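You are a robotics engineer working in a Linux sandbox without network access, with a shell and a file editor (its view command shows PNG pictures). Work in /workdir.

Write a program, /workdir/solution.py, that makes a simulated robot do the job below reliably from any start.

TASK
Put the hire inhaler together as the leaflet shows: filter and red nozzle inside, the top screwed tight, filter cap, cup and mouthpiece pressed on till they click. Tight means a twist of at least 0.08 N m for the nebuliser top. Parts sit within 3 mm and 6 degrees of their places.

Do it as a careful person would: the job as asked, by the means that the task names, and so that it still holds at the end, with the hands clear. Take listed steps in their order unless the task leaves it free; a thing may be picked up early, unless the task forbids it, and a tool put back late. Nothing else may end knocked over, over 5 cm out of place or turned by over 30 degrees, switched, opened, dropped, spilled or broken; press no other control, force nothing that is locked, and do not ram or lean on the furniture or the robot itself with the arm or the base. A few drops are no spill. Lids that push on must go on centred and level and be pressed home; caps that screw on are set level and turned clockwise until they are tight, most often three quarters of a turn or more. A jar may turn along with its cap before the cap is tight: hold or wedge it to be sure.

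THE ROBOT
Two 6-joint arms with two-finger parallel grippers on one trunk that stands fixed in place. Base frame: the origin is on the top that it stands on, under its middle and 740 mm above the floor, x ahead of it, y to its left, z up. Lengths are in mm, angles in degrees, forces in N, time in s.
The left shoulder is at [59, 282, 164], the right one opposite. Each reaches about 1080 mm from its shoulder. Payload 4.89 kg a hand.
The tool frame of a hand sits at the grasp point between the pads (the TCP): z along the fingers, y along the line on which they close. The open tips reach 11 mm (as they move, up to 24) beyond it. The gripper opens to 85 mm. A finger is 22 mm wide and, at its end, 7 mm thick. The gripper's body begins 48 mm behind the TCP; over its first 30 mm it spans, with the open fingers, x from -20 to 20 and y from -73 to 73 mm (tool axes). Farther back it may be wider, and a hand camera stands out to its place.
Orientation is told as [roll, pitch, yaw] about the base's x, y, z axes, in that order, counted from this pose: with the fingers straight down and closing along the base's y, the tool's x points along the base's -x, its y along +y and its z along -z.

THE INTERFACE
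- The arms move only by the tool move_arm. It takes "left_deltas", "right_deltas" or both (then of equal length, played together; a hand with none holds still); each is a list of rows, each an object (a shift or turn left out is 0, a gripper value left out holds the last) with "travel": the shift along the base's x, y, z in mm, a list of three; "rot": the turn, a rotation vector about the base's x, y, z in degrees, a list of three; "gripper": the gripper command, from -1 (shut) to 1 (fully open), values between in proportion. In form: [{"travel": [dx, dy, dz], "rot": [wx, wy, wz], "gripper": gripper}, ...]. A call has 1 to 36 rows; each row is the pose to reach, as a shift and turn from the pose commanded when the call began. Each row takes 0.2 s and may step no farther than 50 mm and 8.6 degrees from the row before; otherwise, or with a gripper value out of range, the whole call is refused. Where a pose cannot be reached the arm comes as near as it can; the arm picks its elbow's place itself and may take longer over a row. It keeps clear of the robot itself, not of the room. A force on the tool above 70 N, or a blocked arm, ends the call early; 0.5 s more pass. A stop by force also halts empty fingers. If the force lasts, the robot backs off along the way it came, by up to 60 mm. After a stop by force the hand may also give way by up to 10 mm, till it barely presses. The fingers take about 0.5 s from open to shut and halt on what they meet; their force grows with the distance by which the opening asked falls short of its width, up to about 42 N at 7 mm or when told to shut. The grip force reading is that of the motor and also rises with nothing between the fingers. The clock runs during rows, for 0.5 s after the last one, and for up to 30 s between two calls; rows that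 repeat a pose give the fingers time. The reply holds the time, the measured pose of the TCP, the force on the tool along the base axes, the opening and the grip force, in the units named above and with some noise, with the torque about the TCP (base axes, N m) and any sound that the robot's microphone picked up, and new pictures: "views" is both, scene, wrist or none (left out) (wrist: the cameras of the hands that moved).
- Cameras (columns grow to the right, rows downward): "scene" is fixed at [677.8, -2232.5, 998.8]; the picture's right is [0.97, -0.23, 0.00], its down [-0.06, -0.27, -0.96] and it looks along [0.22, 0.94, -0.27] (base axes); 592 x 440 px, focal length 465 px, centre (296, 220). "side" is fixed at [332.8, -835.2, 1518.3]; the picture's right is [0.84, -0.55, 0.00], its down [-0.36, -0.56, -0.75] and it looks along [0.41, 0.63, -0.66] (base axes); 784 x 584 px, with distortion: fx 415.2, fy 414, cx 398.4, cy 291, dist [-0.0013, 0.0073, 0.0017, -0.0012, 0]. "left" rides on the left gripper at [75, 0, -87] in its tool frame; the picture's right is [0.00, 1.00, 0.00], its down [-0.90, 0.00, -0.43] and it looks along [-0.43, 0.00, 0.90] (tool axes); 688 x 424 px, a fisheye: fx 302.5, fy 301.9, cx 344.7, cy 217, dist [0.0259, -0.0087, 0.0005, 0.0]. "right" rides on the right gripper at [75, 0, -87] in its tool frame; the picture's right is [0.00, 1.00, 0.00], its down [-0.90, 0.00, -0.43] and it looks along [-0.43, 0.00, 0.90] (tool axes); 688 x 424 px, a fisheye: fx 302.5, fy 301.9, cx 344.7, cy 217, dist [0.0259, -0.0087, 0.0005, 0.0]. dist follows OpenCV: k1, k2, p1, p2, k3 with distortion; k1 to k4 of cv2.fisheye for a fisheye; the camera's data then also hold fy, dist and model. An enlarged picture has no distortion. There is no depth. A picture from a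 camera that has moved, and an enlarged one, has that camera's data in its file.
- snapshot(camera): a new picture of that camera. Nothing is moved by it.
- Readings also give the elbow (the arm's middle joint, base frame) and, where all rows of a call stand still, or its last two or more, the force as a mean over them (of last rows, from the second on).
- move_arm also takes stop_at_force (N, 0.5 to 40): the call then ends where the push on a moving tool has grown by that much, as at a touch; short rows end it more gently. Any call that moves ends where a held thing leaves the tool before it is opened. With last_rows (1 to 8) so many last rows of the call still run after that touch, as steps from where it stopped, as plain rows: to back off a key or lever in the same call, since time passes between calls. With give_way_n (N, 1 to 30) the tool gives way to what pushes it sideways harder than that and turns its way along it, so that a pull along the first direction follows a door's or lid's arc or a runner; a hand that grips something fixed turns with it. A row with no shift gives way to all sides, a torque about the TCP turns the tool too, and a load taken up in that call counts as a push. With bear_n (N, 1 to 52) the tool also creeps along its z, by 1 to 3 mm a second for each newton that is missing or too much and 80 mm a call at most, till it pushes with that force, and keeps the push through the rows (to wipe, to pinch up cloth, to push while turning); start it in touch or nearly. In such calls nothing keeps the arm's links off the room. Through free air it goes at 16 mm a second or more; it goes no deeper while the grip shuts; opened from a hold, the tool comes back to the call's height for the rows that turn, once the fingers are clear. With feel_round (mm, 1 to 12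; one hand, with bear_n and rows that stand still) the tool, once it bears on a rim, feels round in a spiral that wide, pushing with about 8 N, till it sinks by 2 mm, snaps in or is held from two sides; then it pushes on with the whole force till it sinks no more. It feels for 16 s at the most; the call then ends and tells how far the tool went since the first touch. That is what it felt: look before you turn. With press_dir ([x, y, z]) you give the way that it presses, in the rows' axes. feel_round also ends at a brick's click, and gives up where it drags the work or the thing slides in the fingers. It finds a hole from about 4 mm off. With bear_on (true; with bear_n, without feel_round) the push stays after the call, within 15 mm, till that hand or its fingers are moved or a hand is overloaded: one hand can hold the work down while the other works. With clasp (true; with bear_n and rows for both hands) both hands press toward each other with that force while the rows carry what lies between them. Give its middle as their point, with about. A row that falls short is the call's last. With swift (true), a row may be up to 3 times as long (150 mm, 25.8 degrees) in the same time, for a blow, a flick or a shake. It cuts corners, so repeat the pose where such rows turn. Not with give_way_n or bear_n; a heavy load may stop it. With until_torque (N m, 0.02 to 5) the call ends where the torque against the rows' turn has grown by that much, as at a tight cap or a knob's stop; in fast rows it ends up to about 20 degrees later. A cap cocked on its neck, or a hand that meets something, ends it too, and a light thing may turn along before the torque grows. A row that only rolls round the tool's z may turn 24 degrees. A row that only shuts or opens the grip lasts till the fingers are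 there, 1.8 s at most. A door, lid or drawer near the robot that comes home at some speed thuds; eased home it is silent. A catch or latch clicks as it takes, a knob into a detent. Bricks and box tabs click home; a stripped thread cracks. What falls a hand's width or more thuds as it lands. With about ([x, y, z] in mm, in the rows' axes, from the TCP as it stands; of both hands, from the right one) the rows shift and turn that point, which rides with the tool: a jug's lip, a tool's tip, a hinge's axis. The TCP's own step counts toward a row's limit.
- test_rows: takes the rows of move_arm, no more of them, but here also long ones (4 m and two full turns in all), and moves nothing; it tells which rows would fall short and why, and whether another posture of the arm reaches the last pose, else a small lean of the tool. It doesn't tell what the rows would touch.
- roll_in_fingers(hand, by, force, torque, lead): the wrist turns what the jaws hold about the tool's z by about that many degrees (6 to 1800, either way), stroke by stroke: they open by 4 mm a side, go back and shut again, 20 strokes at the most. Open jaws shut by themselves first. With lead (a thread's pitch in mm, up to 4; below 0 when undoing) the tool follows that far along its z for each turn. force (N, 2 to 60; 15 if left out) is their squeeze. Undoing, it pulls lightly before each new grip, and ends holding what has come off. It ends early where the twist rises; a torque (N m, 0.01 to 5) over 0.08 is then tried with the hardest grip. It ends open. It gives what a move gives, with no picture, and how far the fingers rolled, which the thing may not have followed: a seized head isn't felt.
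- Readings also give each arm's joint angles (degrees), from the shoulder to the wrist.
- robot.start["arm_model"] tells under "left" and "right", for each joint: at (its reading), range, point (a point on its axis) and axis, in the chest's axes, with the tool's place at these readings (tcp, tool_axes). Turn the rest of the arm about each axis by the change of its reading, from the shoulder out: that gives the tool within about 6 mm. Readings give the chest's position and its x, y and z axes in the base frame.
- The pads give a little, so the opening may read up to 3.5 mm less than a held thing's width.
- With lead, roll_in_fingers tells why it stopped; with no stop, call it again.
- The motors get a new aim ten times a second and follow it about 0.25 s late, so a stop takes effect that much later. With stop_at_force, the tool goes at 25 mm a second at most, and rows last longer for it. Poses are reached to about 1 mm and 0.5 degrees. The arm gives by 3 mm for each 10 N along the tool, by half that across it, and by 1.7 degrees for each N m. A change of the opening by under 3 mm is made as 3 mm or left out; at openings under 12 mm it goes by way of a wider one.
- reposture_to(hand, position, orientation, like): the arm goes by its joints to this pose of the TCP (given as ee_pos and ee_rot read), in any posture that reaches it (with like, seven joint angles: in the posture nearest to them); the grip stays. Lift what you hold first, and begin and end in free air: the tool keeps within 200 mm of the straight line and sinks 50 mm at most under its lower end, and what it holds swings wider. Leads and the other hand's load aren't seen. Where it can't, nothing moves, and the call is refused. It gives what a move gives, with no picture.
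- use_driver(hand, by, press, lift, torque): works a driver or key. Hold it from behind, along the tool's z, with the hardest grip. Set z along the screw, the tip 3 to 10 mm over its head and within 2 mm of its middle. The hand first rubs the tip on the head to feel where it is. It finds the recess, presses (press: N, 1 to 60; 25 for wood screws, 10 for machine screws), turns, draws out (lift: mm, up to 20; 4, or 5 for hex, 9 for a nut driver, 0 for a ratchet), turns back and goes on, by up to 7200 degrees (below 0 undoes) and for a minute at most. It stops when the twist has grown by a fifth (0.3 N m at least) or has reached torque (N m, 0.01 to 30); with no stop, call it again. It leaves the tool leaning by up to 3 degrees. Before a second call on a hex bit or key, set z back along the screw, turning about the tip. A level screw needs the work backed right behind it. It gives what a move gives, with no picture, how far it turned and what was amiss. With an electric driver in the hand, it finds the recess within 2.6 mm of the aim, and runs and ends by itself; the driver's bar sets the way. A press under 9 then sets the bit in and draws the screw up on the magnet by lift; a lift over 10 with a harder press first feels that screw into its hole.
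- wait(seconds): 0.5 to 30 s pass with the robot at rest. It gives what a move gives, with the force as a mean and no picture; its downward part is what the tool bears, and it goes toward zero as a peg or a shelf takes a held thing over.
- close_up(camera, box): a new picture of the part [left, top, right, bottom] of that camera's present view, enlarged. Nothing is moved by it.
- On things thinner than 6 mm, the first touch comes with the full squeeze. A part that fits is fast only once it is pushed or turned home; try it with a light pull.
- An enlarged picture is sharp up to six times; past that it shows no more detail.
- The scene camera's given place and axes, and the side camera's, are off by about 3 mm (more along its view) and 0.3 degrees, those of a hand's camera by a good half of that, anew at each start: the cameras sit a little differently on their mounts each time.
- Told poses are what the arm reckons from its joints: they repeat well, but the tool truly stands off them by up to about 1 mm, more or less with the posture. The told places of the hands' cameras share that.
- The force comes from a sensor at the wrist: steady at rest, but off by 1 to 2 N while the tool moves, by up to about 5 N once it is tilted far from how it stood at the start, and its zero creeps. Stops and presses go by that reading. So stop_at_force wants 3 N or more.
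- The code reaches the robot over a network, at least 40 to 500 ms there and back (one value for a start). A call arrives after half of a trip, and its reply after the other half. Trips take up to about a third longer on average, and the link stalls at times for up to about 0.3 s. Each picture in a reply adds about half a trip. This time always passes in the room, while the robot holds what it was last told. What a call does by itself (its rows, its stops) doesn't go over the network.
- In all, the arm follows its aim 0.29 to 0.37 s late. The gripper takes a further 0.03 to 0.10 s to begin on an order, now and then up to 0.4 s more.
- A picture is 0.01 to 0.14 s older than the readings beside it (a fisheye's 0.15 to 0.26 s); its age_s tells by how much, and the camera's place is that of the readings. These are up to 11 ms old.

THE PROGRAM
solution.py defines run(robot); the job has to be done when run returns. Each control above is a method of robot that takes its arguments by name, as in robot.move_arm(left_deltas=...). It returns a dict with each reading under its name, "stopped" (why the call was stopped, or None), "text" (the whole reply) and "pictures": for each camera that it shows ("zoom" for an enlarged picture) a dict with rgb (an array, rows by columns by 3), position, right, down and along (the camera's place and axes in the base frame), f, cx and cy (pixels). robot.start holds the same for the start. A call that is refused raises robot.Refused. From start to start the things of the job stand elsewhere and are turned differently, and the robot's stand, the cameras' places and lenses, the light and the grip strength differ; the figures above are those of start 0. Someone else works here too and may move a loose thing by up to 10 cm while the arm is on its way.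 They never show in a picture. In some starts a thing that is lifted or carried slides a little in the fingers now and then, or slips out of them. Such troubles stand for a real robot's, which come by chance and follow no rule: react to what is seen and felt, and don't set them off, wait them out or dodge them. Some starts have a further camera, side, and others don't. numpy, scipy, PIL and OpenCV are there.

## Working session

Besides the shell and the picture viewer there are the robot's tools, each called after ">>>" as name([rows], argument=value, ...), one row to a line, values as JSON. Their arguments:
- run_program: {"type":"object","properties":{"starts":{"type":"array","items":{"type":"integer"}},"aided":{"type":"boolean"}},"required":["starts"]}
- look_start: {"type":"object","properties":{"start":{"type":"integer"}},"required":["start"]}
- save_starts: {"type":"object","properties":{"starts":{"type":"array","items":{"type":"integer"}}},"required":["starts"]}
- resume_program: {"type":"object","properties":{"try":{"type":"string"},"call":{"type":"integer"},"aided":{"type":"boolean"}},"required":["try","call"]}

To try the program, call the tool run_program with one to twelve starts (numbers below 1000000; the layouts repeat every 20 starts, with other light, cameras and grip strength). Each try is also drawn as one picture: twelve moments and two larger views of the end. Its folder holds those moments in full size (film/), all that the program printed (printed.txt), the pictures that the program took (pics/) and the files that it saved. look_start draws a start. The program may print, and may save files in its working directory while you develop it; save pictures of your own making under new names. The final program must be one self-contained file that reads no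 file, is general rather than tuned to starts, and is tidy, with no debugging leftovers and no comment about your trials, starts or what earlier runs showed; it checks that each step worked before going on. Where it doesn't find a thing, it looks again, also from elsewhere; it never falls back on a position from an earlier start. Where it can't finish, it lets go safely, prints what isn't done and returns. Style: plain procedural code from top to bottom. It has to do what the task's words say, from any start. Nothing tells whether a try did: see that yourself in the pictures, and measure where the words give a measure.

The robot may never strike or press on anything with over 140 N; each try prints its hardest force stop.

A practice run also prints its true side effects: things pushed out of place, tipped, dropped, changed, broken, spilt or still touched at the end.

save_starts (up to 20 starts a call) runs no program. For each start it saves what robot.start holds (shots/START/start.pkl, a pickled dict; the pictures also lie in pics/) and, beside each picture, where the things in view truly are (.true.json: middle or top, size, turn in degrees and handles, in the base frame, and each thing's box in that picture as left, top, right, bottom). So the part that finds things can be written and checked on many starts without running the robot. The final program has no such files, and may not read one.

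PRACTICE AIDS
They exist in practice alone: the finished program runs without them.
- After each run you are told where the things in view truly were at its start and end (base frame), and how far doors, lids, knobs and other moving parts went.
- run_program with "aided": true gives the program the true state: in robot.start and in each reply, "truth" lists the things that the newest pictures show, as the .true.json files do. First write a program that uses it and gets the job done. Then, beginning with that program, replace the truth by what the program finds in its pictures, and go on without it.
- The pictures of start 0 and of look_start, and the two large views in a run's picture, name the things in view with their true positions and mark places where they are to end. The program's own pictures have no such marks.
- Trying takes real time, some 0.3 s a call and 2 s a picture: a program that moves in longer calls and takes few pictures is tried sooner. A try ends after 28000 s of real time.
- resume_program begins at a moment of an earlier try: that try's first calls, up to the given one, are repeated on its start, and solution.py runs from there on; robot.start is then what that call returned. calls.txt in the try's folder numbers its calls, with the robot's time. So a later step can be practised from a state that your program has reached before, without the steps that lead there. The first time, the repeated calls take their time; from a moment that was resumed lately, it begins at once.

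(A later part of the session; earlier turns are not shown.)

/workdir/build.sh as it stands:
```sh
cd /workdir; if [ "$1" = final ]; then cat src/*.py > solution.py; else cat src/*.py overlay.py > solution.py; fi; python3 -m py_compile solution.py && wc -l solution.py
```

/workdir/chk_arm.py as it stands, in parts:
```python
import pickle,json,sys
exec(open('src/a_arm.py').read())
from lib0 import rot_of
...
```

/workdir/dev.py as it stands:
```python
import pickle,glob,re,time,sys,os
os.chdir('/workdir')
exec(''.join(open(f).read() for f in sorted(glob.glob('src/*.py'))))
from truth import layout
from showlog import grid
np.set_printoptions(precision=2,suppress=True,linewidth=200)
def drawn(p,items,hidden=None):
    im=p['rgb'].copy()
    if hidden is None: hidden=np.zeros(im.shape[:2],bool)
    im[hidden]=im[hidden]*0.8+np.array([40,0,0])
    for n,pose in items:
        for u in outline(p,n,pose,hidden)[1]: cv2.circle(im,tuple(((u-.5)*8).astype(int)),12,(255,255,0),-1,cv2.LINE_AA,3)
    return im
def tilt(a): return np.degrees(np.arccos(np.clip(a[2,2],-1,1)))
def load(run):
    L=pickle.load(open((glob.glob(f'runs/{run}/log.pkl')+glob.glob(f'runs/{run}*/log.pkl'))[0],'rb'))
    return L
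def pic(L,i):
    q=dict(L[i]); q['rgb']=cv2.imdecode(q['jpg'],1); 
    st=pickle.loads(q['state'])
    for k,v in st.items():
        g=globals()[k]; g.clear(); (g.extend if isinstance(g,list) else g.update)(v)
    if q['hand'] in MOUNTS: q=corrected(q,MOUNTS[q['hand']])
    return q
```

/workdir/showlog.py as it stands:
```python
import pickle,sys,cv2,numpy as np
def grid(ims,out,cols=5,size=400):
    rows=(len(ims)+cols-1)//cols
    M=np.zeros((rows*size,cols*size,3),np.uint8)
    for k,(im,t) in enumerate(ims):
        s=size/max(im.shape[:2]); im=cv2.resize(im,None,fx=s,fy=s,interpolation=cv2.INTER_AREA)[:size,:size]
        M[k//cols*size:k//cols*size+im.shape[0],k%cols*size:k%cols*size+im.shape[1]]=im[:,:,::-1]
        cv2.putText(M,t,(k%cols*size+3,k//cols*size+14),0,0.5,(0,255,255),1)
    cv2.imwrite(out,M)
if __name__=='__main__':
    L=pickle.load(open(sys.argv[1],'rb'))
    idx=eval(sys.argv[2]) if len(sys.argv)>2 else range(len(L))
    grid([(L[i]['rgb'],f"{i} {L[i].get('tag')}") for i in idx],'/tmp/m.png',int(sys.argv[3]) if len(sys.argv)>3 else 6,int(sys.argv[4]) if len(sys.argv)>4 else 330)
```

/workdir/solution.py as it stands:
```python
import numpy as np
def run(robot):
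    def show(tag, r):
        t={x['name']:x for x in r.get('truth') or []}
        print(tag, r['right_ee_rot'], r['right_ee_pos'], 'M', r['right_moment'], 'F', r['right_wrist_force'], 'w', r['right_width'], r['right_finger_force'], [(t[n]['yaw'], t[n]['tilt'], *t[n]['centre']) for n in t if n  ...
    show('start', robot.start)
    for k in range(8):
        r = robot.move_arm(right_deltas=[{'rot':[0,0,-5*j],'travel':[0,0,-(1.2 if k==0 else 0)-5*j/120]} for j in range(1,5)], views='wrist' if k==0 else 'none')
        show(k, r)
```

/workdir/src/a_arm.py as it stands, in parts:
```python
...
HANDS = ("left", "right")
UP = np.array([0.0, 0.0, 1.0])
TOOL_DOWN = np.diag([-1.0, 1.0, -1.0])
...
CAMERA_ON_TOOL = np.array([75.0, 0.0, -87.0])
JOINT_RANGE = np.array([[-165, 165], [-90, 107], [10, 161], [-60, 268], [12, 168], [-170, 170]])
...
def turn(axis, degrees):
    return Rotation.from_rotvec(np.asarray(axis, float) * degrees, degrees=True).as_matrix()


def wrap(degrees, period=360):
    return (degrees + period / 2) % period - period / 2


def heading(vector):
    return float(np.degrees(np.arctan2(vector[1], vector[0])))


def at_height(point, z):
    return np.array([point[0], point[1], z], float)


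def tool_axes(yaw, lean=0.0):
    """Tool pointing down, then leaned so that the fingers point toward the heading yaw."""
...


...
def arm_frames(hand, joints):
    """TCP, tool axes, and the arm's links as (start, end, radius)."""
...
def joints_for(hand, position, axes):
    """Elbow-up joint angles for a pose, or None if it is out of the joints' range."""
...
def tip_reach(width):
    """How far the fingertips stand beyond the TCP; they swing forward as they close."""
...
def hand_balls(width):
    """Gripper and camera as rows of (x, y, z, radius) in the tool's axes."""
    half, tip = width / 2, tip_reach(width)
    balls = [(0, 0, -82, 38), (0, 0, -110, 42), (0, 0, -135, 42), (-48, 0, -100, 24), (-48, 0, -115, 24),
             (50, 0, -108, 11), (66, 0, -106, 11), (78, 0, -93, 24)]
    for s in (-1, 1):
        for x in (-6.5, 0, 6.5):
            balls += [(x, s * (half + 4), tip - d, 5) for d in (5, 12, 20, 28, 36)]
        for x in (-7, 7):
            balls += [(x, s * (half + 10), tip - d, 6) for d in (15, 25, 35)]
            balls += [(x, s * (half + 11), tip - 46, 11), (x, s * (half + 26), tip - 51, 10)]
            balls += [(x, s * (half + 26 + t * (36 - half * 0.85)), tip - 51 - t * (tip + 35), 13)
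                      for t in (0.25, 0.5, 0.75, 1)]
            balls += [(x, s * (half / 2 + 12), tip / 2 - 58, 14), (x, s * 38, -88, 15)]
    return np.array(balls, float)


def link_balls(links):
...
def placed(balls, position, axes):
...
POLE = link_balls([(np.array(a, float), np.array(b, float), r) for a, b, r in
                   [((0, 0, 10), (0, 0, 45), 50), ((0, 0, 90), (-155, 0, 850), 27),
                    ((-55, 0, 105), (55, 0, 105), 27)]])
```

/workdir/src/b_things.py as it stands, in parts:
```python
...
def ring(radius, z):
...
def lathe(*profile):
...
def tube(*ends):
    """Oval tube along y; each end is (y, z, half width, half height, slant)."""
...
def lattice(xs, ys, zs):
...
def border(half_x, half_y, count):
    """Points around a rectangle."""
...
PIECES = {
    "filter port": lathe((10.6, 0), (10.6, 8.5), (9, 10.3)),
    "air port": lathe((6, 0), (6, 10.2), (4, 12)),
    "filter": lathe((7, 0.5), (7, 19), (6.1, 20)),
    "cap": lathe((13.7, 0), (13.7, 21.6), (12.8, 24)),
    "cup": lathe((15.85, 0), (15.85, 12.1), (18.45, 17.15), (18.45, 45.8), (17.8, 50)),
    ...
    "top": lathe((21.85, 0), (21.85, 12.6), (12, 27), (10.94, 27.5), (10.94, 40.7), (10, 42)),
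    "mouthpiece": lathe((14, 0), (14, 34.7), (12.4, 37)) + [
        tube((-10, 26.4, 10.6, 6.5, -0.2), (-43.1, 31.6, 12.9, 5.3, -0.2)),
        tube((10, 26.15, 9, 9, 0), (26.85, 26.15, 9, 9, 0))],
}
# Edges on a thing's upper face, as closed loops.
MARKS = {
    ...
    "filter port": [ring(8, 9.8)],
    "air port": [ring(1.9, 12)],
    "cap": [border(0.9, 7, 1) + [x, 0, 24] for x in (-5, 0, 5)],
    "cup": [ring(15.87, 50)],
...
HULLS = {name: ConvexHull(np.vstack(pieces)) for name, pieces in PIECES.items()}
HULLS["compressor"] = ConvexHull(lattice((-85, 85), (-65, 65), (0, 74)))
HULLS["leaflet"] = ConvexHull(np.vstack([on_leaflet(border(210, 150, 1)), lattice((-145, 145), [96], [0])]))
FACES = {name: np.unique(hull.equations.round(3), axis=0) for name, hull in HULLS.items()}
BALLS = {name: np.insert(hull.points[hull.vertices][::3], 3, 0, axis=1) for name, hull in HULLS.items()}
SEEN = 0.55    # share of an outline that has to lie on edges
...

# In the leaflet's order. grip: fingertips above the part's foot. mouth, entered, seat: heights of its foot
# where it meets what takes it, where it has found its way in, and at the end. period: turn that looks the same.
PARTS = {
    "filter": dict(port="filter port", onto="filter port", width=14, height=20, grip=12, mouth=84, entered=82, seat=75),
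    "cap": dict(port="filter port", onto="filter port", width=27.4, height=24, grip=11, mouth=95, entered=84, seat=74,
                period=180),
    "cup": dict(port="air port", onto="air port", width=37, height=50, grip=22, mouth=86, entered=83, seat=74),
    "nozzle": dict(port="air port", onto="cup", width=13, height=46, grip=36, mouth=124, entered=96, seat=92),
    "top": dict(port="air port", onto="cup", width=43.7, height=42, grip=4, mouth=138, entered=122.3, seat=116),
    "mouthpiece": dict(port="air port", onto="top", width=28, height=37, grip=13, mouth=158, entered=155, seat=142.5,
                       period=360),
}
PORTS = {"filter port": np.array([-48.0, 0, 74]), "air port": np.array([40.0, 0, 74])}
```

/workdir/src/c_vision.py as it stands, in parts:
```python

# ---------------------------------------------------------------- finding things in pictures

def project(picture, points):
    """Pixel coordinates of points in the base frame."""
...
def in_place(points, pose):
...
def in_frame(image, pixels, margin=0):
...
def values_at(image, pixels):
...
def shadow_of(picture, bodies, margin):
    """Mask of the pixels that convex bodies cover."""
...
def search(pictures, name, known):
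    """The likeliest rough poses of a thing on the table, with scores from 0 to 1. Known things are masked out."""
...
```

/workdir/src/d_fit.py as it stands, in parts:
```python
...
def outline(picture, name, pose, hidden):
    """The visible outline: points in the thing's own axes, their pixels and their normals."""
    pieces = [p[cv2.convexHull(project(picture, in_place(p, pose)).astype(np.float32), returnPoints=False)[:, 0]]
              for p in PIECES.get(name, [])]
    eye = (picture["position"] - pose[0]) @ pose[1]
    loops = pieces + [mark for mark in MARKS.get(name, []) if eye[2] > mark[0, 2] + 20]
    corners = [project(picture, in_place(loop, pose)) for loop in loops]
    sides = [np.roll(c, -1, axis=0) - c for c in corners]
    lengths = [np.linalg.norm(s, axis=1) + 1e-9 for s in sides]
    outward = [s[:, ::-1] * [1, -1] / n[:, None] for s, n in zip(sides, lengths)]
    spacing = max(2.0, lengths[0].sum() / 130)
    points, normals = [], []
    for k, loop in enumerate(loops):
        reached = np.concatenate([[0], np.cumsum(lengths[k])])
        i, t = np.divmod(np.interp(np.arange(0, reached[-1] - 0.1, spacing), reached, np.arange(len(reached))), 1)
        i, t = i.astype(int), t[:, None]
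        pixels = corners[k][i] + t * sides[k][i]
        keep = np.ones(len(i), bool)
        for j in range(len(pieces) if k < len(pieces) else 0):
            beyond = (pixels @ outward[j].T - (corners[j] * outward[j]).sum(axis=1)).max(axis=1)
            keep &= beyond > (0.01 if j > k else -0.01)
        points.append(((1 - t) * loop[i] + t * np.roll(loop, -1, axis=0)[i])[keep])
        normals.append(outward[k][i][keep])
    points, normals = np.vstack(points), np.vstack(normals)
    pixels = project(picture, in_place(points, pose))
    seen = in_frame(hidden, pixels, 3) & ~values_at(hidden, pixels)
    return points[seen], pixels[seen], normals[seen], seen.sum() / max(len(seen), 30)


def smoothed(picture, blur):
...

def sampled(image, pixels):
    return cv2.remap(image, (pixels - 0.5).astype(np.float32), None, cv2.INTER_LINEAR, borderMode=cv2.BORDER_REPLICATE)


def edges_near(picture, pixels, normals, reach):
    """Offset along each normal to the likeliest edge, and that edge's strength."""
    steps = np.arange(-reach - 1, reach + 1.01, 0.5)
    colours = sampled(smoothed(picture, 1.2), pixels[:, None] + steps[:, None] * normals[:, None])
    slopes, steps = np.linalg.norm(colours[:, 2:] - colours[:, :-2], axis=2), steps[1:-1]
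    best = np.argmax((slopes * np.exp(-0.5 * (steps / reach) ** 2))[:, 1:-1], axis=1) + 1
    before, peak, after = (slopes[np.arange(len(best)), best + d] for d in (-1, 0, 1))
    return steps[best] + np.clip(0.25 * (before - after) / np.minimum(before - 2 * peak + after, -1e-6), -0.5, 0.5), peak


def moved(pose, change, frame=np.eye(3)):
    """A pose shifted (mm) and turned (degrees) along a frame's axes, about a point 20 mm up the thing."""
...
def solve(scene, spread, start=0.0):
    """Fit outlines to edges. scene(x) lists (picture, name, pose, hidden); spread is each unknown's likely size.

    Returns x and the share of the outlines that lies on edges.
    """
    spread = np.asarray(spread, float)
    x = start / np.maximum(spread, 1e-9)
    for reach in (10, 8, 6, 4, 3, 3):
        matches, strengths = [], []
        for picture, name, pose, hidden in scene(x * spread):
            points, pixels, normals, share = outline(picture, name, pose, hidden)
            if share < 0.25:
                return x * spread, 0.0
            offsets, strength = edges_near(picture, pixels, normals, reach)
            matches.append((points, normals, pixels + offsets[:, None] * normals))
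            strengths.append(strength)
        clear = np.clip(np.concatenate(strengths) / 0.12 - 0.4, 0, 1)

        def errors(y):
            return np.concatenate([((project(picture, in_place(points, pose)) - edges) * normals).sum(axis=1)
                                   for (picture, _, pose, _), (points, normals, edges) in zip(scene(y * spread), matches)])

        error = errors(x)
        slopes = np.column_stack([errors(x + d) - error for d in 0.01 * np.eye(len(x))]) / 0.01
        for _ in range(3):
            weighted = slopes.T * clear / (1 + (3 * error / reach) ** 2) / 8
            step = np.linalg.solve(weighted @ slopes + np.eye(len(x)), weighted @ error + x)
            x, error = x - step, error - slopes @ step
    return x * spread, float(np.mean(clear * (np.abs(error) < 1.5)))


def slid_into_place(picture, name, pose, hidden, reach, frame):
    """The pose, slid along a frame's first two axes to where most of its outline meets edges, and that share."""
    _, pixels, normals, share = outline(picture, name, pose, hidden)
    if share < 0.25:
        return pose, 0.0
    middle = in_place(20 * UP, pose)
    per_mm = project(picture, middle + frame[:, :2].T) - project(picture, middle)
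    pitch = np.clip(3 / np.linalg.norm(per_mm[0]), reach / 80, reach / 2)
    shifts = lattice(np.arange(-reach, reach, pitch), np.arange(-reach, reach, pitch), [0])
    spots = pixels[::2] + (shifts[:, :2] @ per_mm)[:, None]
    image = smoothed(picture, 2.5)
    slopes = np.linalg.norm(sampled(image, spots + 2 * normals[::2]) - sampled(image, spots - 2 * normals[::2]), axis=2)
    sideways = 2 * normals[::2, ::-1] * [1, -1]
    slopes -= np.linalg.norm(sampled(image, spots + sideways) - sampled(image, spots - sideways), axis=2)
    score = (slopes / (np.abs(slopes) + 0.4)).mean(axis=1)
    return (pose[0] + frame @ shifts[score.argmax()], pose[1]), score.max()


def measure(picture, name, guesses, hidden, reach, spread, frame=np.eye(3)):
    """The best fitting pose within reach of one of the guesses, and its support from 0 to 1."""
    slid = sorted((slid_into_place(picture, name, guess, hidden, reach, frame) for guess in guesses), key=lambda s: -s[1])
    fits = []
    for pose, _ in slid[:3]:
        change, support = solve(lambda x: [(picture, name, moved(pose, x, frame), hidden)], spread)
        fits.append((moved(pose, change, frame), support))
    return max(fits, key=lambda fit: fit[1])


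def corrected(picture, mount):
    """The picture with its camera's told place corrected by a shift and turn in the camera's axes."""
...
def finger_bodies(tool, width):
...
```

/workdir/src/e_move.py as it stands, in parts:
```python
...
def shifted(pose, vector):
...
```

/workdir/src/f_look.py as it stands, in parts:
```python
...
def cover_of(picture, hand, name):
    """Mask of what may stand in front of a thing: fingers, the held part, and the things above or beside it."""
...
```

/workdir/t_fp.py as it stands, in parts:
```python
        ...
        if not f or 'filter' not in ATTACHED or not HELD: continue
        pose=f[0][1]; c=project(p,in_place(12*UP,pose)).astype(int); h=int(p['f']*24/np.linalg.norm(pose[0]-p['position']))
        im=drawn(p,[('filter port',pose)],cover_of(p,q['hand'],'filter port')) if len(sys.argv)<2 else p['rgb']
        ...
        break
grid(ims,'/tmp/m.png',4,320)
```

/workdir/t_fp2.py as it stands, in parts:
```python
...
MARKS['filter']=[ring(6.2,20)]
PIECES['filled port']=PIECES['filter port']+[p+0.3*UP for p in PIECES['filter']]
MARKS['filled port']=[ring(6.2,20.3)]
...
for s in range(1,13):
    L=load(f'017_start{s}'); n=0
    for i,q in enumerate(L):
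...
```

```bash
cd /workdir && cat > t_fp3.py <<'E'
from dev import *
MARKS['filter']=[ring(6.2,20)]
PIECES['filled port']=PIECES['filter port']+[p+0.3*UP for p in PIECES['filter']]
MARKS['filled port']=[ring(6.2,20.3)]
ims=[]
for s,i in [(8,18),(10,24),(3,18),(2,23),(3,21),(10,27),(3,23),(3,22)]:
    L=load(f'017_start{s}'); p=pic(L,i); hand=p['hand']
    pose,su=measure(p,'filled port',[PLACES['filter port']],cover_of(p,hand,'filter'),12,(3,3,0,0,0,0))
    c=project(p,in_place(12*UP,pose)).astype(int); h=int(p['f']*22/np.linalg.norm(pose[0]-p['position']))
    sm=smoothed(p,1.2); g=np.linalg.norm(sm[:,1:]-sm[:,:-1],axis=2)
    pts,pix,nor,sh=outline(p,'filled port',pose,cover_of(p,hand,'filter')); off,st=edges_near(p,pix,nor,3)
    print(s,i,p['rgb'].shape,'px/mm',round(h/22,1),'noise',np.percentile(g,[25,50,75]).round(3).tolist(),'strength',np.percentile(st,[10,25,50,75,90]).round(2),'near',(np.abs(off)<1.5).mean().round(2),su)
    im=p['rgb'].copy()
    for u,n,o,t in zip(pix,nor,off,st): cv2.circle(im,tuple(((u+o*n-.5)*8).astype(int)),5,(0,255,0) if t>0.12 else (255,0,0),-1,cv2.LINE_AA,3)
    ims.append((cv2.resize(im[max(c[1]-h,0):c[1]+h,max(c[0]-h,0):c[0]+h],(320,320),interpolation=cv2.INTER_CUBIC),f'{s}:{i} {su:.2f}'))
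grid(ims,'/tmp/m.png',4,320)
E
python3 t_fp3.py
```

```text
8 18 (688, 688, 3) px/mm 5.4 noise [0.017, 0.029, 0.052] strength [0.14 0.28 0.48 0.84 1.11] near 0.52 0.5062993764877319
10 24 (688, 688, 3) px/mm 5.4 noise [0.01, 0.019, 0.041] strength [0.18 0.37 0.74 0.99 1.51] near 0.53 0.5160333514213562
3 18 (688, 688, 3) px/mm 5.3 noise [0.021, 0.034, 0.06] strength [0.17 0.29 0.6  0.8  0.93] near 0.56 0.5443172454833984
2 23 (688, 688, 3) px/mm 5.2 noise [0.024, 0.041, 0.074] strength [0.16 0.32 0.52 0.73 1.05] near 0.64 0.6281417012214661
3 21 (688, 688, 3) px/mm 2.5 noise [0.023, 0.041, 0.075] strength [0.29 0.47 0.73 1.02 1.69] near 0.64 0.6423841118812561
10 27 (688, 688, 3) px/mm 2.0 noise [0.011, 0.022, 0.049] strength [0.52 0.65 1.02 1.32 2.06] near 0.67 0.6638655662536621
3 23 (688, 688, 3) px/mm 3.6 noise [0.025, 0.044, 0.078] strength [0.25 0.44 0.65 0.98 1.5 ] near 0.54 0.5371949672698975
3 22 (688, 688, 3) px/mm 2.4 noise [0.014, 0.026, 0.055] strength [0.1  0.23 0.56 0.88 2.37] near 0.55 0.4972132444381714
```

View /tmp/m.png

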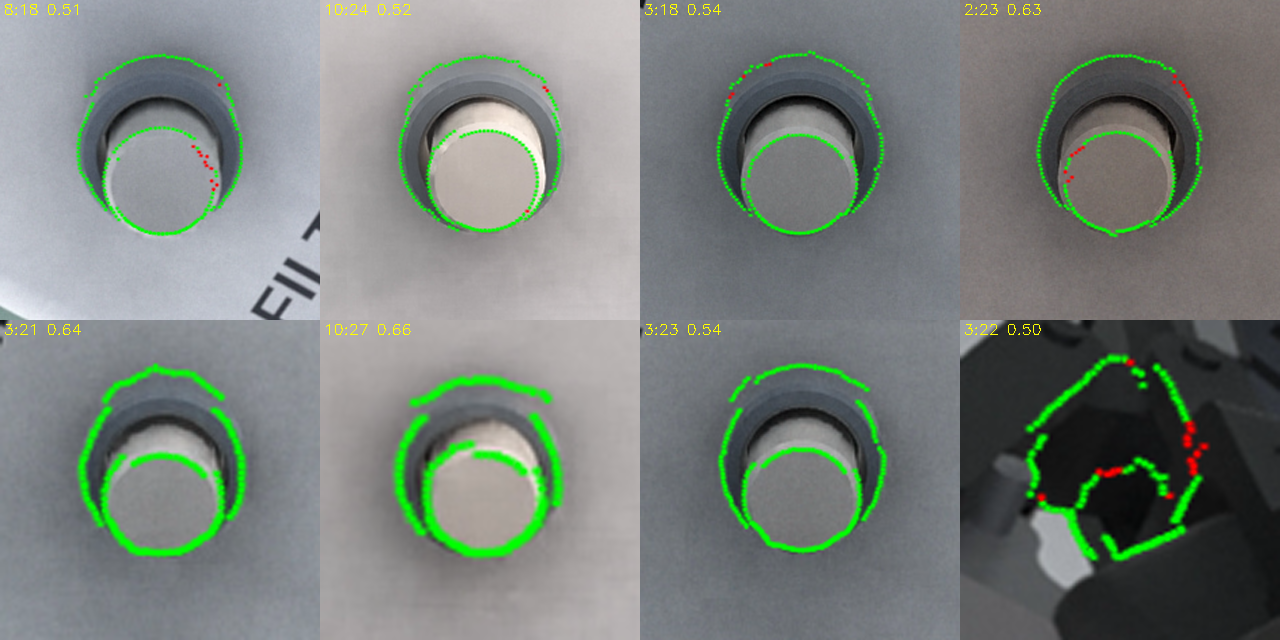

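```bash
cd /workdir && python3 - <<'E'
import re
s=open('src/b_things.py').read()
s=s.replace('''    "mouthpiece": lathe((14, 0), (14, 34.7), (12.4, 37)) + [
        tube((-10, 26.4, 10.6, 6.5, -0.2), (-43.1, 31.6, 12.9, 5.3, -0.2)),
        tube((10, 26.15, 9, 9, 0), (26.85, 26.15, 9, 9, 0))],
}
''','''    "mouthpiece": lathe((14.1, 0), (14.1, 34.7), (12.4, 37)) + [
        tube((-10, 26.4, 10.6, 5.3, -0.2), (-43.9, 32.6, 12.9, 4.7, -0.05)),
        tube((10, 26.15, 9, 9, 0), (26.85, 26.15, 9, 9, 0))],
}
PIECES["filled port"] = PIECES["filter port"] + PIECES["filter"]
''')
s=s.replace('''    "air port": [ring(1.9, 12)],
''','''    "filled port": [ring(6.2, 20)],
    "air port": [ring(1.9, 12)],
    "filter": [ring(6.2, 20)],
''')
open('src/b_things.py','w').write(s)
E
cat > t_sup.py <<'E'
from dev import *
import collections
def feats(p,name,pose,hid):
    pts,pix,nor,sh=outline(p,name,pose,hid)
    if sh<0.25: return None
    off,st=edges_near(p,pix,nor,3)
    e=pix+off[:,None]*nor; t=nor[:,::-1]*[1,-1]; im=smoothed(p,1.2)
    along=np.linalg.norm(sampled(im,(e+0.5*t)[None])-sampled(im,(e-0.5*t)[None]),axis=2)[0]
    return off,st,along
rng=np.random.default_rng(1); D=[]
for s in range(1,13):
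    L=load(f'017_start{s}')
    for i,q in enumerate(L[:(28 if s in(3,10) else 70)]):
        if not q['fits'] or q.get('model')=='fisheye': continue
        p=pic(L,i); hand=q['hand']
        for name,pose,sup,guess,a in q['fits']:
            kind='held' if guess is None else 'att' if name in ATTACHED else 'loose'
            if guess is not None and sup<0.56: continue
            if name=='filter port' and 'filter' in ATTACHED or name=='filter' and kind=='att': hid=cover_of(p,hand,'filter'); name='filled port'
            elif kind=='loose' and 'compressor' in PLACES or kind!='loose': hid=cover_of(p,hand,name)
            spread=(1,1,0.7,0,0,3) 
            ch,su=solve(lambda x:[(p,name,moved(pose,x),hid)],spread); f=feats(p,name,moved(pose,ch),hid)
            if f: D.append((name,kind,1,s,i,f))
            if kind!='held':
                for k in range(2):
                    a=rng.uniform(0,6.28); g=shifted(pose,rng.uniform(38,50)*np.array([np.cos(a),np.sin(a),0]))
                    ps,su=measure(p,name,[g],hid,14,(3,3,0,0,0,10)); f=feats(p,name,ps,hid)
                    if f: D.append((name,kind,0,s,i,f))
                if kind=='loose':
                    for n2 in PARTS:
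                        if n2!=name:
                            ps,su=measure(p,n2,[pose],hid,14,(3,3,0,0,0,10)); f=feats(p,n2,ps,hid)
                            if f: D.append((n2,kind,-1,s,i,f))
pickle.dump(D,open('/tmp/D.pkl','wb'))
E
time python3 t_sup.py; cat > t_sup2.py <<'E'
import pickle,numpy as np,collections
np.set_printoptions(precision=2,suppress=True,linewidth=200)
D=pickle.load(open('/tmp/D.pkl','rb'))
V={'old':lambda o,s,a:np.mean(np.clip(s/0.12-.4,0,1)*(abs(o)<1.5)),
 'a2 t2':lambda o,s,a:np.mean(np.clip((s-2*a)/0.1,0,1)*(abs(o)<2)),
 'a2 t2.5':lambda o,s,a:np.mean(np.clip((s-2*a)/0.1,0,1)*(abs(o)<2.5)),
 'a3 t2.5':lambda o,s,a:np.mean(np.clip((s-3*a)/0.08,0,1)*(abs(o)<2.5))}
for k,f in V.items():
    print('==',k)
    for name in sorted({d[0] for d in D}):
        out=f'{name:12s}'
        for lab,pc in((1,[0,5,50]),(0,[50,95,100]),(-1,[50,95,100])):
            v=[f(*d[5]) for d in D if d[0]==name and d[2]==lab]
            if v: out+=f' {lab}: {np.percentile(v,pc)}'
        print(out)
E
python3 t_sup2.py
```

```text
== old
air port     1: [0.58 0.82 0.94] 0: [0.15 0.39 0.65]
cap          1: [0.91 0.93 0.98] 0: [0.09 0.19 0.26] -1: [0.28 0.48 0.56]
cup          1: [0.86 0.93 0.97] 0: [0.12 0.27 0.3 ] -1: [0.16 0.35 0.42]
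filled port  1: [0.51 0.53 0.59] 0: [0.1  0.22 0.34]
filter       1: [0.7  0.74 0.83] 0: [0.06 0.4  0.5 ] -1: [0.42 0.7  0.78]
filter port  1: [0.74 0.77 0.92] 0: [0.11 0.34 0.39]
mouthpiece   1: [0.19 0.21 0.92] 0: [0.17 0.29 0.4 ] -1: [0.19 0.36 0.46]
nozzle       1: [0.66 0.68 0.95] 0: [0.11 0.26 0.4 ] -1: [0.33 0.55 0.72]
top          1: [0.86 0.9  0.97] 0: [0.11 0.24 0.32] -1: [0.19 0.4  0.54]
== a2 t2
air port     1: [0.4  0.83 0.97] 0: [0.15 0.33 0.49]
cap          1: [0.87 0.9  0.94] 0: [0.11 0.17 0.26] -1: [0.24 0.38 0.43]
cup          1: [0.85 0.91 0.97] 0: [0.12 0.21 0.3 ] -1: [0.17 0.41 0.46]
filled port  1: [0.52 0.58 0.64] 0: [0.1  0.21 0.27]
filter       1: [0.69 0.76 0.83] 0: [0.09 0.33 0.51] -1: [0.34 0.69 0.81]
filter port  1: [0.78 0.8  0.94] 0: [0.12 0.3  0.36]
mouthpiece   1: [0.2  0.21 0.93] 0: [0.18 0.28 0.33] -1: [0.18 0.3  0.35]
nozzle       1: [0.68 0.73 0.97] 0: [0.13 0.31 0.4 ] -1: [0.31 0.47 0.63]
top          1: [0.89 0.91 0.98] 0: [0.12 0.21 0.32] -1: [0.19 0.41 0.53]
== a2 t2.5
air port     1: [0.4  0.87 0.99] 0: [0.15 0.35 0.49]
cap          1: [0.87 0.91 0.95] 0: [0.13 0.2  0.3 ] -1: [0.27 0.43 0.48]
cup          1: [0.87 0.91 0.98] 0: [0.14 0.26 0.33] -1: [0.2  0.46 0.52]
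filled port  1: [0.57 0.66 0.72] 0: [0.11 0.25 0.28]
filter       1: [0.76 0.78 0.86] 0: [0.1  0.35 0.72] -1: [0.39 0.73 0.82]
filter port  1: [0.81 0.85 0.96] 0: [0.13 0.33 0.39]
mouthpiece   1: [0.24 0.26 0.94] 0: [0.2  0.31 0.37] -1: [0.2  0.33 0.36]
nozzle       1: [0.75 0.76 0.97] 0: [0.15 0.34 0.45] -1: [0.35 0.51 0.65]
top          1: [0.9  0.94 0.99] 0: [0.14 0.22 0.34] -1: [0.22 0.47 0.59]
== a3 t2.5
air port     1: [0.32 0.83 0.97] 0: [0.11 0.28 0.36]
cap          1: [0.83 0.87 0.92] 0: [0.09 0.16 0.26] -1: [0.21 0.34 0.41]
cup          1: [0.85 0.89 0.96] 0: [0.1  0.21 0.28] -1: [0.16 0.39 0.43]
filled port  1: [0.54 0.61 0.68] 0: [0.08 0.2  0.21]
filter       1: [0.7  0.72 0.82] 0: [0.07 0.26 0.64] -1: [0.3  0.67 0.76]
filter port  1: [0.76 0.82 0.94] 0: [0.1  0.27 0.35]
mouthpiece   1: [0.2  0.23 0.92] 0: [0.16 0.27 0.33] -1: [0.16 0.28 0.31]
nozzle       1: [0.66 0.71 0.96] 0: [0.1  0.28 0.43] -1: [0.3  0.45 0.54]
top          1: [0.87 0.91 0.96] 0: [0.1  0.17 0.31] -1: [0.17 0.39 0.55]
real	0m50.786s
user	0m52.399s
sys	0m2.028s
```

```bash
cd /workdir && cp -r src /tmp/src_old && python3 - <<'E'
def sub(path, pairs):
    s=open(path).read()
    for a,b in pairs:
        assert s.count(a)==1,(path,a,s.count(a))
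        s=s.replace(a,b)
    open(path,'w').write(s)

sub('src/b_things.py',[
('''entered=82, seat=75),''','''entered=82, seat=74.3),'''),
('''"cap": dict(port="filter port", onto="filter port",''','''"cap": dict(port="filter port", onto="filter",'''),
('''seat=142.5,''','''seat=141.8,'''),
('''PORTS = {''','''# How else a part can come to rest: (tilt of its axis, turn about that axis).
RESTS = {"filter": [(90, 0)], "cap": [(90, 0)], "cup": [(90, 0)], "nozzle": [(97.6, 0)], "top": [(90, 0), (111, 0)],
         "mouthpiece": [(90, 0), (90, 180), (43, 90), (53, -90)]}
PORTS = {'''),
])
sub('src/d_fit.py',[
('''if eye[2] > mark[0, 2] + 20]''','''if eye[2] - mark[0, 2] > 0.2 * np.linalg.norm(eye)]'''),
('''    """Offset along each normal to the likeliest edge, and that edge's strength."""
    steps = np.arange(-reach - 1, reach + 1.01, 0.5)
    colours = sampled(smoothed(picture, 1.2), pixels[:, None] + steps[:, None] * normals[:, None])
    slopes, steps = np.linalg.norm(colours[:, 2:] - colours[:, :-2], axis=2), steps[1:-1]
    best = np.argmax((slopes * np.exp(-0.5 * (steps / reach) ** 2))[:, 1:-1], axis=1) + 1
    before, peak, after = (slopes[np.arange(len(best)), best + d] for d in (-1, 0, 1))
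    return steps[best] + np.clip(0.25 * (before - after) / np.minimum(before - 2 * peak + after, -1e-6), -0.5, 0.5), peak
''','''    """The likeliest edge along each normal, and how clearly it runs along the outline, 0 to 1."""
    image, steps = smoothed(picture, 1.2), np.arange(-reach - 0.5, reach + 0.51, 0.5)
    slopes = contrast(image, pixels[:, None] + steps[:, None] * normals[:, None], 0.5 * normals[:, None])
    best = np.argmax((slopes * np.exp(-0.5 * (steps / reach) ** 2))[:, 1:-1], axis=1) + 1
    before, peak, after = (slopes[np.arange(len(best)), best + d] for d in (-1, 0, 1))
    offsets = steps[best] + np.clip(0.25 * (before - after) / np.minimum(before - 2 * peak + after, -1e-6), -0.5, 0.5)
    edges = pixels + offsets[:, None] * normals
    askew = contrast(image, edges[None], normals[:, ::-1] * [0.5, -0.5])[0]
    return edges, np.clip((peak - 2 * askew) / 0.1, 0, 1)
'''),
('''def sampled(image, pixels):
    return cv2.remap(image, (pixels - 0.5).astype(np.float32), None, cv2.INTER_LINEAR, borderMode=cv2.BORDER_REPLICATE)
''','''def contrast(image, pixels, step):
    """Difference in colour between a step to one side of each pixel and a step to the other."""
    one, two = (cv2.remap(image, (pixels + side - 0.5).astype(np.float32), None, cv2.INTER_LINEAR,
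                          borderMode=cv2.BORDER_REPLICATE) for side in (step, -step))
    return np.linalg.norm(one - two, axis=2)
'''),
('''        matches, strengths = [], []
''','''        matches, clear = [], np.zeros(0)
'''),
('''            offsets, strength = edges_near(picture, pixels, normals, reach)
            matches.append((points, normals, pixels + offsets[:, None] * normals))
            strengths.append(strength)
        clear = np.clip(np.concatenate(strengths) / 0.12 - 0.4, 0, 1)
''','''            edges, weights = edges_near(picture, pixels, normals, reach)
            matches.append((points, normals, edges))
            clear = np.append(clear, weights)
'''),
('''(np.abs(error) < 1.5)''','''(np.abs(error) < 2.5)'''),
('''def slid_into_place(picture, name, pose, hidden, reach, frame):
    """The pose, slid along a frame's first two axes to where most of its outline meets edges, and that share."""''',
'''def slid_into_place(picture, name, pose, hidden, reach):
    """The pose, slid level to where most of its outline meets edges, and a score for that."""'''),
('''middle + frame[:, :2].T)''','''middle + np.eye(3)[:2])'''),
('''    spots = pixels[::2] + (shifts[:, :2] @ per_mm)[:, None]
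    image = smoothed(picture, 2.5)
    slopes = np.linalg.norm(sampled(image, spots + 2 * normals[::2]) - sampled(image, spots - 2 * normals[::2]), axis=2)
    sideways = 2 * normals[::2, ::-1] * [1, -1]
    slopes -= np.linalg.norm(sampled(image, spots + sideways) - sampled(image, spots - sideways), axis=2)
    score = (slopes / (np.abs(slopes) + 0.4)).mean(axis=1)
    return (pose[0] + frame @ shifts[score.argmax()], pose[1]), score.max()
''','''    image, spots = smoothed(picture, 2.5), pixels[::2] + (shifts[:, :2] @ per_mm)[:, None]
    slopes = contrast(image, spots, 2 * normals[::2]) - contrast(image, spots, normals[::2, ::-1] * [2, -2])
    score = (slopes / (np.abs(slopes) + 0.4) * ~values_at(hidden, spots)).mean(axis=1)
    return (pose[0] + shifts[score.argmax()], pose[1]), score.max()
'''),
('''def measure(picture, name, guesses, hidden, reach, spread, frame=np.eye(3)):''','''def measure(picture, name, guesses, hidden, reach, spread):'''),
('''hidden, reach, frame) for guess in guesses), key=lambda s: -s[1])
    fits = []
    for pose, _ in slid[:3]:
        change, support = solve(lambda x: [(picture, name, moved(pose, x, frame), hidden)], spread)
        fits.append((moved(pose, change, frame), support))''','''hidden, reach) for guess in guesses), key=lambda s: -s[1])
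    fits = []
    for pose in [guesses[0]] + [pose for pose, _ in slid[:5]]:
        change, support = solve(lambda x: [(picture, name, moved(pose, x), hidden)], spread)
        fits.append((moved(pose, change), support))'''),
])
sub('src/a_arm.py',[
('''    """Gripper and camera as rows of (x, y, z, radius) in the tool's axes."""
    half, tip = width / 2, tip_reach(width)
    balls = [(0, 0, -82, 38), (0, 0, -110, 42), (0, 0, -135, 42), (-48, 0, -100, 24), (-48, 0, -115, 24),
             (50, 0, -108, 11), (66, 0, -106, 11), (78, 0, -93, 24)]
''','''    """The fingers, and the gripper's body with the camera, as rows of (x, y, z, radius) in the tool's axes."""
    half, tip, balls = width / 2, tip_reach(width), []
    body = [(0, 0, -82, 38), (0, 0, -110, 42), (0, 0, -135, 42), (-48, 0, -100, 24), (-48, 0, -115, 24),
            (50, 0, -108, 11), (66, 0, -106, 11), (78, 0, -93, 24)]
'''),
('''    return np.array(balls, float)
''','''    return np.array(balls, float), np.array(body, float)
''')])
E
cat > src/e_move.py <<'E'


# ---------------------------------------------------------------- what is known while the job runs

READINGS = {}    # the newest readings
PLACES = {}      # name -> pose, as last seen, of each thing that is not in a hand
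ATTACHED = []    # ports, and parts that sit on the compressor, in the order they came
HELD = {}        # hand -> (name, pose in the tool's axes)
SPOTS = []       # points of the table on which a part has been seen standing
CAMERAS = {}     # hand -> (a picture, the tool's pose at that moment)
MOUNTS = {}      # hand -> correction of its camera's told place
SOUNDS = []      # what the microphone has picked up since the present part was taken
PARKED = {}      # hand -> joint angles from which it overlooks the table


class Trouble(Exception):
    """A step did not work out."""


def other(hand):
    return HANDS[1 - HANDS.index(hand)]


def note(reply):
    READINGS.update(reply)
    SOUNDS.extend(line for line in reply["text"].splitlines() if line.startswith("heard"))
    return reply


def tool_pose(hand):
    axes = Rotation.from_euler("xyz", READINGS[hand + "_ee_rot"], degrees=True).as_matrix()
    return np.array(READINGS[hand + "_ee_pos"], float), axes @ TOOL_DOWN


def joints_of(hand):
    return np.delete(np.array(READINGS[hand + "_joint angles"], float), 2)


def opening(hand):
    return READINGS[hand + "_width"]


def held_pose(hand):
    return chained(tool_pose(hand), HELD[hand][1])


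def chained(outer, inner):
    return in_place(inner[0], outer), outer[1] @ inner[1]


def inverse(pose):
    return -pose[0] @ pose[1], pose[1].T


def shifted(pose, vector):
    return pose[0] + vector, pose[1]


def drawn_back(tool, distance):
    return shifted(tool, -distance * tool[1][:, 2])


def tilt(pose):
    return np.degrees(np.arccos(np.clip(pose[1][2, 2], -1, 1)))


def yaw_of(pose):
    return heading(pose[1][:, 0])


def swing_from(start, end):
    """The rotation vector, in degrees, that turns one set of axes into another."""
    return Rotation.from_matrix(end @ start.T).as_rotvec(degrees=True)


# ---------------------------------------------------------------- keeping clear

def gaps(hand, joints, width, ignore=(), load=None, other_joints=None):
    """Clearance of fingers, gripper, forearm and upper arm (rows) from the table and each obstacle (columns)."""
    position, axes, links = arm_frames(hand, joints)
    fingers, body = hand_balls(width)
    if load:
        fingers = np.vstack([fingers, placed(BALLS[load[0]], *load[1])])
    groups = [placed(fingers, position, axes), placed(body, position, axes), link_balls(links[4:]), link_balls(links[1:4])]
    balls, starts = np.vstack(groups), np.cumsum([0] + [len(group) for group in groups[:-1]])
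    far_position, far_axes, far_links = arm_frames(other(hand), joints_of(other(hand)) if other_joints is None else other_joints)
    far_hand = placed(np.vstack(hand_balls(opening(other(hand)) if other_joints is None else 40)), far_position, far_axes)
    columns = [balls[:, 2]] + [(cdist(balls[:, :3], solid[:, :3]) - solid[:, 3]).min(axis=1)
                               for solid in (POLE, link_balls(far_links), far_hand, link_balls(links[:3]))]
    columns[-1][starts[2]:] = np.inf
    columns += [depth_outside(name, pose, balls[:, :3]) for name, pose in PLACES.items() if name not in ignore]
    return np.minimum.reduceat(np.column_stack(columns) - balls[:, 3:], starts)


def depth_outside(name, pose, points):
    """Roughly how far points lie outside a thing's convex hull."""
    return (((points - pose[0]) @ pose[1]) @ FACES[name][:, :3].T + FACES[name][:, 3]).max(axis=1)


def risk(hand, poses, width, **scene):
    """0 where there is room for all these poses, more the tighter it gets, infinite if one is out of reach."""
    worst = 0.0
    for pose in poses:
        joints = joints_for(hand, *pose)
        if joints is None:
            return np.inf
        gap = gaps(hand, joints, width, **scene)
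        gap[0, 0] = 4 * gap[0, 0] + 9    # fingertips may come close to the table
        near_limit = np.maximum(0, 8 - np.minimum(joints - JOINT_RANGE[:, 0], JOINT_RANGE[:, 1] - joints))
        worst = max(worst, (np.maximum(0, 25 - gap) ** 2 + 40 * np.maximum(0, 6 - gap) ** 2).sum() + 20 * near_limit.sum())
    return worst


def effort(hand, poses, width, **scene):
    """The risk of poses while the other arm is parked, and a little for the wrist's way to the last one."""
    cost = risk(hand, poses, width, other_joints=PARKED[other(hand)], **scene)
    return cost if cost == np.inf else cost + 0.3 * abs(joints_for(hand, *poses[-1])[5] - joints_of(hand)[5])


def cheapest(options, failure):
    """What follows the cost in the cheapest of some tuples."""
    cost, *choice = min(options, key=lambda option: option[0], default=[np.inf])
    if cost == np.inf:
        raise Trouble(failure)
    return choice


def blocked_view(tool, point):
    """Whether the compressor or the leaflet stands between a hand's camera and a point."""
    line = np.linspace(in_place(CAMERA_ON_TOOL, tool), point, 12)[:-1]
    return any(depth_outside(name, PLACES[name], line).min() < 12 for name in ("compressor", "leaflet") if name in PLACES)


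# ---------------------------------------------------------------- moving

def send(robot, hand, rows, **options):
    """Run rows of (shift, rotation vector). Returns why the call was stopped, or None."""
    deltas = [{"travel": [float(v) for v in shift], "rot": [float(v) for v in swing]} for shift, swing in rows]
    stopped = note(robot.move_arm(**{hand + "_deltas": deltas}, **options))["stopped"]
    if hand in HELD and (opening(hand) < 6 or "left the tool" in (stopped or "")):
        raise Trouble(f"the {HELD[hand][0]} has slipped out of the fingers")
    return stopped


def follow(robot, hand, poses, **options):
    """Move through poses, in rows as short as the arm needs them."""
    origin, facing = position, axes = tool_pose(hand)
    steps = []
    for goal, goal_axes in poses:
        swing = swing_from(axes, goal_axes)
        count = int(max(np.linalg.norm(goal - position) / 45, np.linalg.norm(swing) / 8.3)) + 1
        steps += [(position + (goal - position) * t, turn(swing, t) @ axes) for t in np.arange(1, count + 1) / count]
        position, axes = goal, goal_axes
    for first in range(0, len(steps), 20):
        batch = steps[first:first + 20]
        rows = [(p - origin, swing_from(facing, a)) for p, a in batch]
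        stopped = send(robot, hand, rows + rows[-1:], **options)
        if stopped:
            return stopped
        origin, facing = batch[-1]
    return None


def shift(robot, hand, vector, pitch=30.0, **options):
    """Move straight by a vector, in rows of about pitch mm. Returns why the move ended early, or None."""
    goal, count = tool_pose(hand)[0] + vector, min(int(np.linalg.norm(vector) / pitch) + 1, 35)
    rows = [(vector * k / count, (0, 0, 0)) for k in range(1, count + 1)]
    stopped = send(robot, hand, rows + rows[-1:], **options)
    if "left the tool" in (stopped or ""):    # empty fingers have come off what they pressed
        return shift(robot, hand, goal - tool_pose(hand)[0], pitch, **options)
    return stopped


def rise_to(robot, hand, height):
    if tool_pose(hand)[0][2] < height:
        shift(robot, hand, (height - tool_pose(hand)[0][2]) * UP, 15)


def set_opening(robot, hand, width):
    note(robot.move_arm(**{hand + "_deltas": [{"gripper": float(np.clip(width / 42.5 - 1, -1, 1))}] * 2}))


def joint_steps(hand, start, end):
    """Joint angles on the way from start to end, about one row apart."""
    frames = [arm_frames(hand, joints)[:2] for joints in np.linspace(start, end, 13)]
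    rows = sum(max(np.linalg.norm(b[0] - a[0]) / 40, np.linalg.norm(swing_from(a[1], b[1])) / 7.5)
               for a, b in zip(frames, frames[1:]))
    return list(np.linspace(start, end, int(rows) + 2)[1:])


def travel(robot, hand, goal):
    """Go up, across and down to a pose, at the lowest height that keeps clear of everything."""
    first, last = joints_of(hand), joints_for(hand, *goal)
    if last is None:
        raise Trouble("a pose is out of reach")
    start, scene = arm_frames(hand, first)[:2], dict(width=opening(hand), load=HELD.get(hand))
    needed = np.minimum(np.minimum(gaps(hand, first, **scene), gaps(hand, last, **scene)) - 3, 18)
    best = -np.inf, None
    for height in np.arange(min(start[0][2], goal[0][2]), 620, 30):
        up, down = ([joints_for(hand, at_height(position, z), axes)
                     for z in np.linspace(position[2], max(height, position[2]), int(max(height - position[2], 0) / 40) + 2)]
                    for position, axes in (start, goal))
        if any(joints is None for joints in up + down):
            continue
        way = up[1:] + joint_steps(hand, up[-1], down[-1]) + down[-2::-1]
        room = min((gaps(hand, joints, **scene) - needed).min() for joints in way)
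        if room > best[0] + 1:
            best = room, way
        if room >= 0:
            break
    if best[0] < -10:
        raise Trouble("there is no clear way")
    if follow(robot, hand, [arm_frames(hand, joints)[:2] for joints in best[1][:-1]] + [goal]):
        raise Trouble("the arm met something on its way")
    miss = np.linalg.norm(tool_pose(hand)[0] - goal[0])
    if miss > 10:
        raise Trouble("the arm fell short of its pose")
    if miss > 0.7:
        follow(robot, hand, [goal])


def rise_from_start(robot, hand):
    """Fold the arm up and back, which is clear of the table wherever the things stand."""
    start = joints_of(hand)
    raised = np.array([start[0], start[1], 40 - start[1], 40, 90, start[5]])
    parked = np.array([start[0], -25, 65, 40, 90, start[5]])
    position = arm_frames(hand, parked)[0]
    parked[4:] = joints_for(hand, position, tool_axes(heading([280, 0, 0] - position), 5))[4:]
    way = joint_steps(hand, start, raised) + joint_steps(hand, raised, parked)
    PARKED[hand] = parked
    if follow(robot, hand, [arm_frames(hand, joints)[:2] for joints in way]):
        raise Trouble("the arm met something on its way up")


def is_parked(hand):
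    return np.abs(joints_of(hand) - PARKED[hand]).max() < 3


def park(robot, hand):
    if not is_parked(hand):
        travel(robot, hand, arm_frames(hand, PARKED[hand])[:2])
E
cat > src/f_look.py <<'E'


# ---------------------------------------------------------------- looking

def wide_picture(robot, hand):
    note(robot.wait(seconds=0.5))
    picture = robot.snapshot(camera=hand)["pictures"][hand]
    CAMERAS[hand] = picture, tool_pose(hand)
    return corrected(picture, MOUNTS.get(hand, np.zeros(6)))


def close_picture(robot, hand, point, radius):
    """An enlarged picture around a point, or None if the camera does not see it."""
    note(robot.wait(seconds=0.5))
    earlier, tool = CAMERAS[hand]
    then = in_place(in_place(point, inverse(tool_pose(hand))), tool)
    middle = project(earlier, then)
    if not in_frame(earlier["rgb"], middle, 8):
        return None
    half = np.clip(earlier["f"] * radius / np.linalg.norm(then - earlier["position"]), 58, 200)
    corner = np.clip(middle - half, 0, np.array(earlier["rgb"].shape[1::-1]) - 2 * half)
    picture = robot.close_up(camera=hand, box=[int(v) for v in (*corner, *(corner + 2 * half))])["pictures"]["zoom"]
    return corrected(picture, MOUNTS.get(hand, np.zeros(6)))


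def body_of(name, pose):
    return in_place(HULLS[name].points[HULLS[name].vertices], pose)


def cover_of(picture, hand, names=(), bodies=()):
    """Mask of the hand's fingers, of some things (held or not), and of further bodies."""
    held = [in_place(piece, held_pose(hand)) for name in names if name not in PLACES for piece in PIECES[name]]
    placed_things = [body_of(name, PLACES[name]) for name in names if name in PLACES]
    return shadow_of(picture, [*finger_bodies(tool_pose(hand), opening(hand)), *held, *placed_things, *bodies], 3)


def in_hand(hand):
    return [HELD[hand][0]] if hand in HELD else []


# ---------------------------------------------------------------- the compressor and what sits on it

def at_port(port):
    """The port and the parts on it, from the bottom up."""
    return [name for name in ATTACHED if name == port or name in PARTS and PARTS[name]["port"] == port]


def landmarks():
    """The uppermost thing at each port, but for the nozzle, which the cup hides."""
    return [[name for name in at_port(port) if name != "nozzle"][-1] for port in PORTS]


def attach(name, height, yaw):
    PLACES[name] = at_height(PLACES[PARTS[name]["port"]][0], height), turn(UP, yaw)
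    ATTACHED.append(name)


def detach(name):
    ATTACHED.remove(name)
    del PLACES[name]


def twist_of(name, pose):
    """By how many degrees a part is turned from the way it should point on the compressor."""
    period = PARTS[name].get("period")
    return wrap(yaw_of(pose) - yaw_of(PLACES["compressor"]), period) if period else 0.0


def move_compressor(pose):
    origin, swing = PLACES["compressor"][0], yaw_of(pose) - yaw_of(PLACES["compressor"])
    for name in ["compressor", *ATTACHED]:
        PLACES[name] = pose[0] + turn(UP, swing) @ (PLACES[name][0] - origin), turn(UP, yaw_of(PLACES[name]) + swing)


def compressor_between(filter_port, air_port):
    axes = turn(UP, heading(air_port - filter_port))
    return at_height((filter_port + air_port) / 2 - axes @ sum(PORTS.values()) / 2, 0), axes


def view_of(picture, hand, name):
    """The shape that shows of something on the compressor, and a mask of what may hide it."""
    later = [n for n in ATTACHED[ATTACHED.index(name) + 1:] if n in PARTS]
    return "filled port" if name == "filter" else name, cover_of(picture, hand, later + in_hand(hand))


def measure_attached(picture, hand, name, reach, height_spread=0):
    shape, hidden = view_of(picture, hand, name)
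    yaws = (0, -15, 15) if "period" in PARTS.get(name, {}) else (0,)
    guesses = [(PLACES[name][0], turn(UP, yaw) @ PLACES[name][1]) for yaw in yaws]
    return measure(picture, shape, guesses, hidden, reach, (3, 3, height_spread, 0, 0, 10 * (len(yaws) > 1)))


def confirm_compressor(robot, hand, pose):
    """Check a rough pose against what stands at the two ports, either way round."""
    picture, before = close_picture(robot, hand, at_height(pose[0], 105), 95), PLACES["compressor"]
    for flip in (0, 180) if picture else ():
        move_compressor((pose[0], pose[1] @ turn(UP, flip)))
        fits = {name: measure_attached(picture, hand, name, 14) for name in landmarks()}
        ends = [seen[0] for seen, _ in fits.values()]
        if min(support for _, support in fits.values()) > SEEN and abs(np.linalg.norm((ends[1] - ends[0])[:2]) - 88) < 3:
            move_compressor(compressor_between(*ends))
            PLACES.update({name: (PLACES[name][0], seen[1]) for name, (seen, _) in fits.items()})
            return True
    move_compressor(before)
    return False


def overlooks(hand):
    """Poses from which a hand's camera sees both ports from close by, the easiest first."""
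    middle = at_height(PLACES["compressor"][0], max(body_of(name, PLACES[name])[:, 2].max() for name in landmarks()))
    poses = [(middle + turn(UP, yaw) @ [20, 0, 70], tool_axes(yaw)) for yaw in range(0, 360, 15)]
    return sorted(((effort(hand, [pose], 85), pose) for pose in poses), key=lambda option: option[0])


def calibrate(robot, hand):
    """Find how the hand's camera sits on its mount, from the compressor's ports seen from several sides."""
    names, options = landmarks(), overlooks(hand)
    poses = [pose for cost, pose in options[:15] if cost < options[0][0] + 200]
    if not poses:
        raise Trouble("the compressor is out of reach")
    poses.sort(key=lambda pose: joints_for(hand, *pose)[5])
    if effort(hand, poses[:1], 85) > effort(hand, poses[-1:], 85):
        poses.reverse()
    views = []
    for pose in (poses[0], shifted(poses[len(poses) // 2], 60 * UP), poses[-1]):
        travel(robot, hand, pose)
        picture = close_picture(robot, hand, sum(in_place(10 * UP, PLACES[name]) for name in names) / 2, 72)
        for k, name in enumerate(names if picture else ()):
            seen, support = measure_attached(picture, hand, name, 12, 3)
            if support > SEEN:
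                views.append((picture, k, seen, *view_of(picture, hand, name)))
    if len(views) < 4 or len({view[1] for view in views}) < 2:
        raise Trouble("the compressor is not where it was")

    def end(x, k):
        return shifted(PLACES[names[k]], np.append(x[6 + 2 * k:8 + 2 * k], 0))

    def misses(y):
        x = y * spread
        return np.concatenate([y] + [(project(corrected(picture, x), body_of(shape, (end(x, k)[0], seen[1])))
                                      - project(picture, body_of(shape, seen)))[::9].ravel()
                                     for picture, k, seen, shape, _ in views])

    spread = np.array([2, 2, 3, 0.2, 0.2, 0.2, 5, 5, 5, 5])
    rough = least_squares(misses, np.zeros(10)).x * spread
    change, support = solve(lambda x: [(corrected(picture, rough + x), shape, end(rough + x, k), hidden)
                                       for picture, k, _, shape, hidden in views], spread / 2)
    if support < SEEN + 0.1:
        raise Trouble("the views of the compressor disagree")
    MOUNTS[hand] = (rough + change)[:6]
    move_compressor(compressor_between(end(rough + change, 0)[0], end(rough + change, 1)[0]))


def take_over(robot, hand):
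    """Get the other arm out of the way and this one ready for fine work."""
    park(robot, other(hand))
    if hand not in MOUNTS:
        calibrate(robot, hand)


def inspect(robot, hand):
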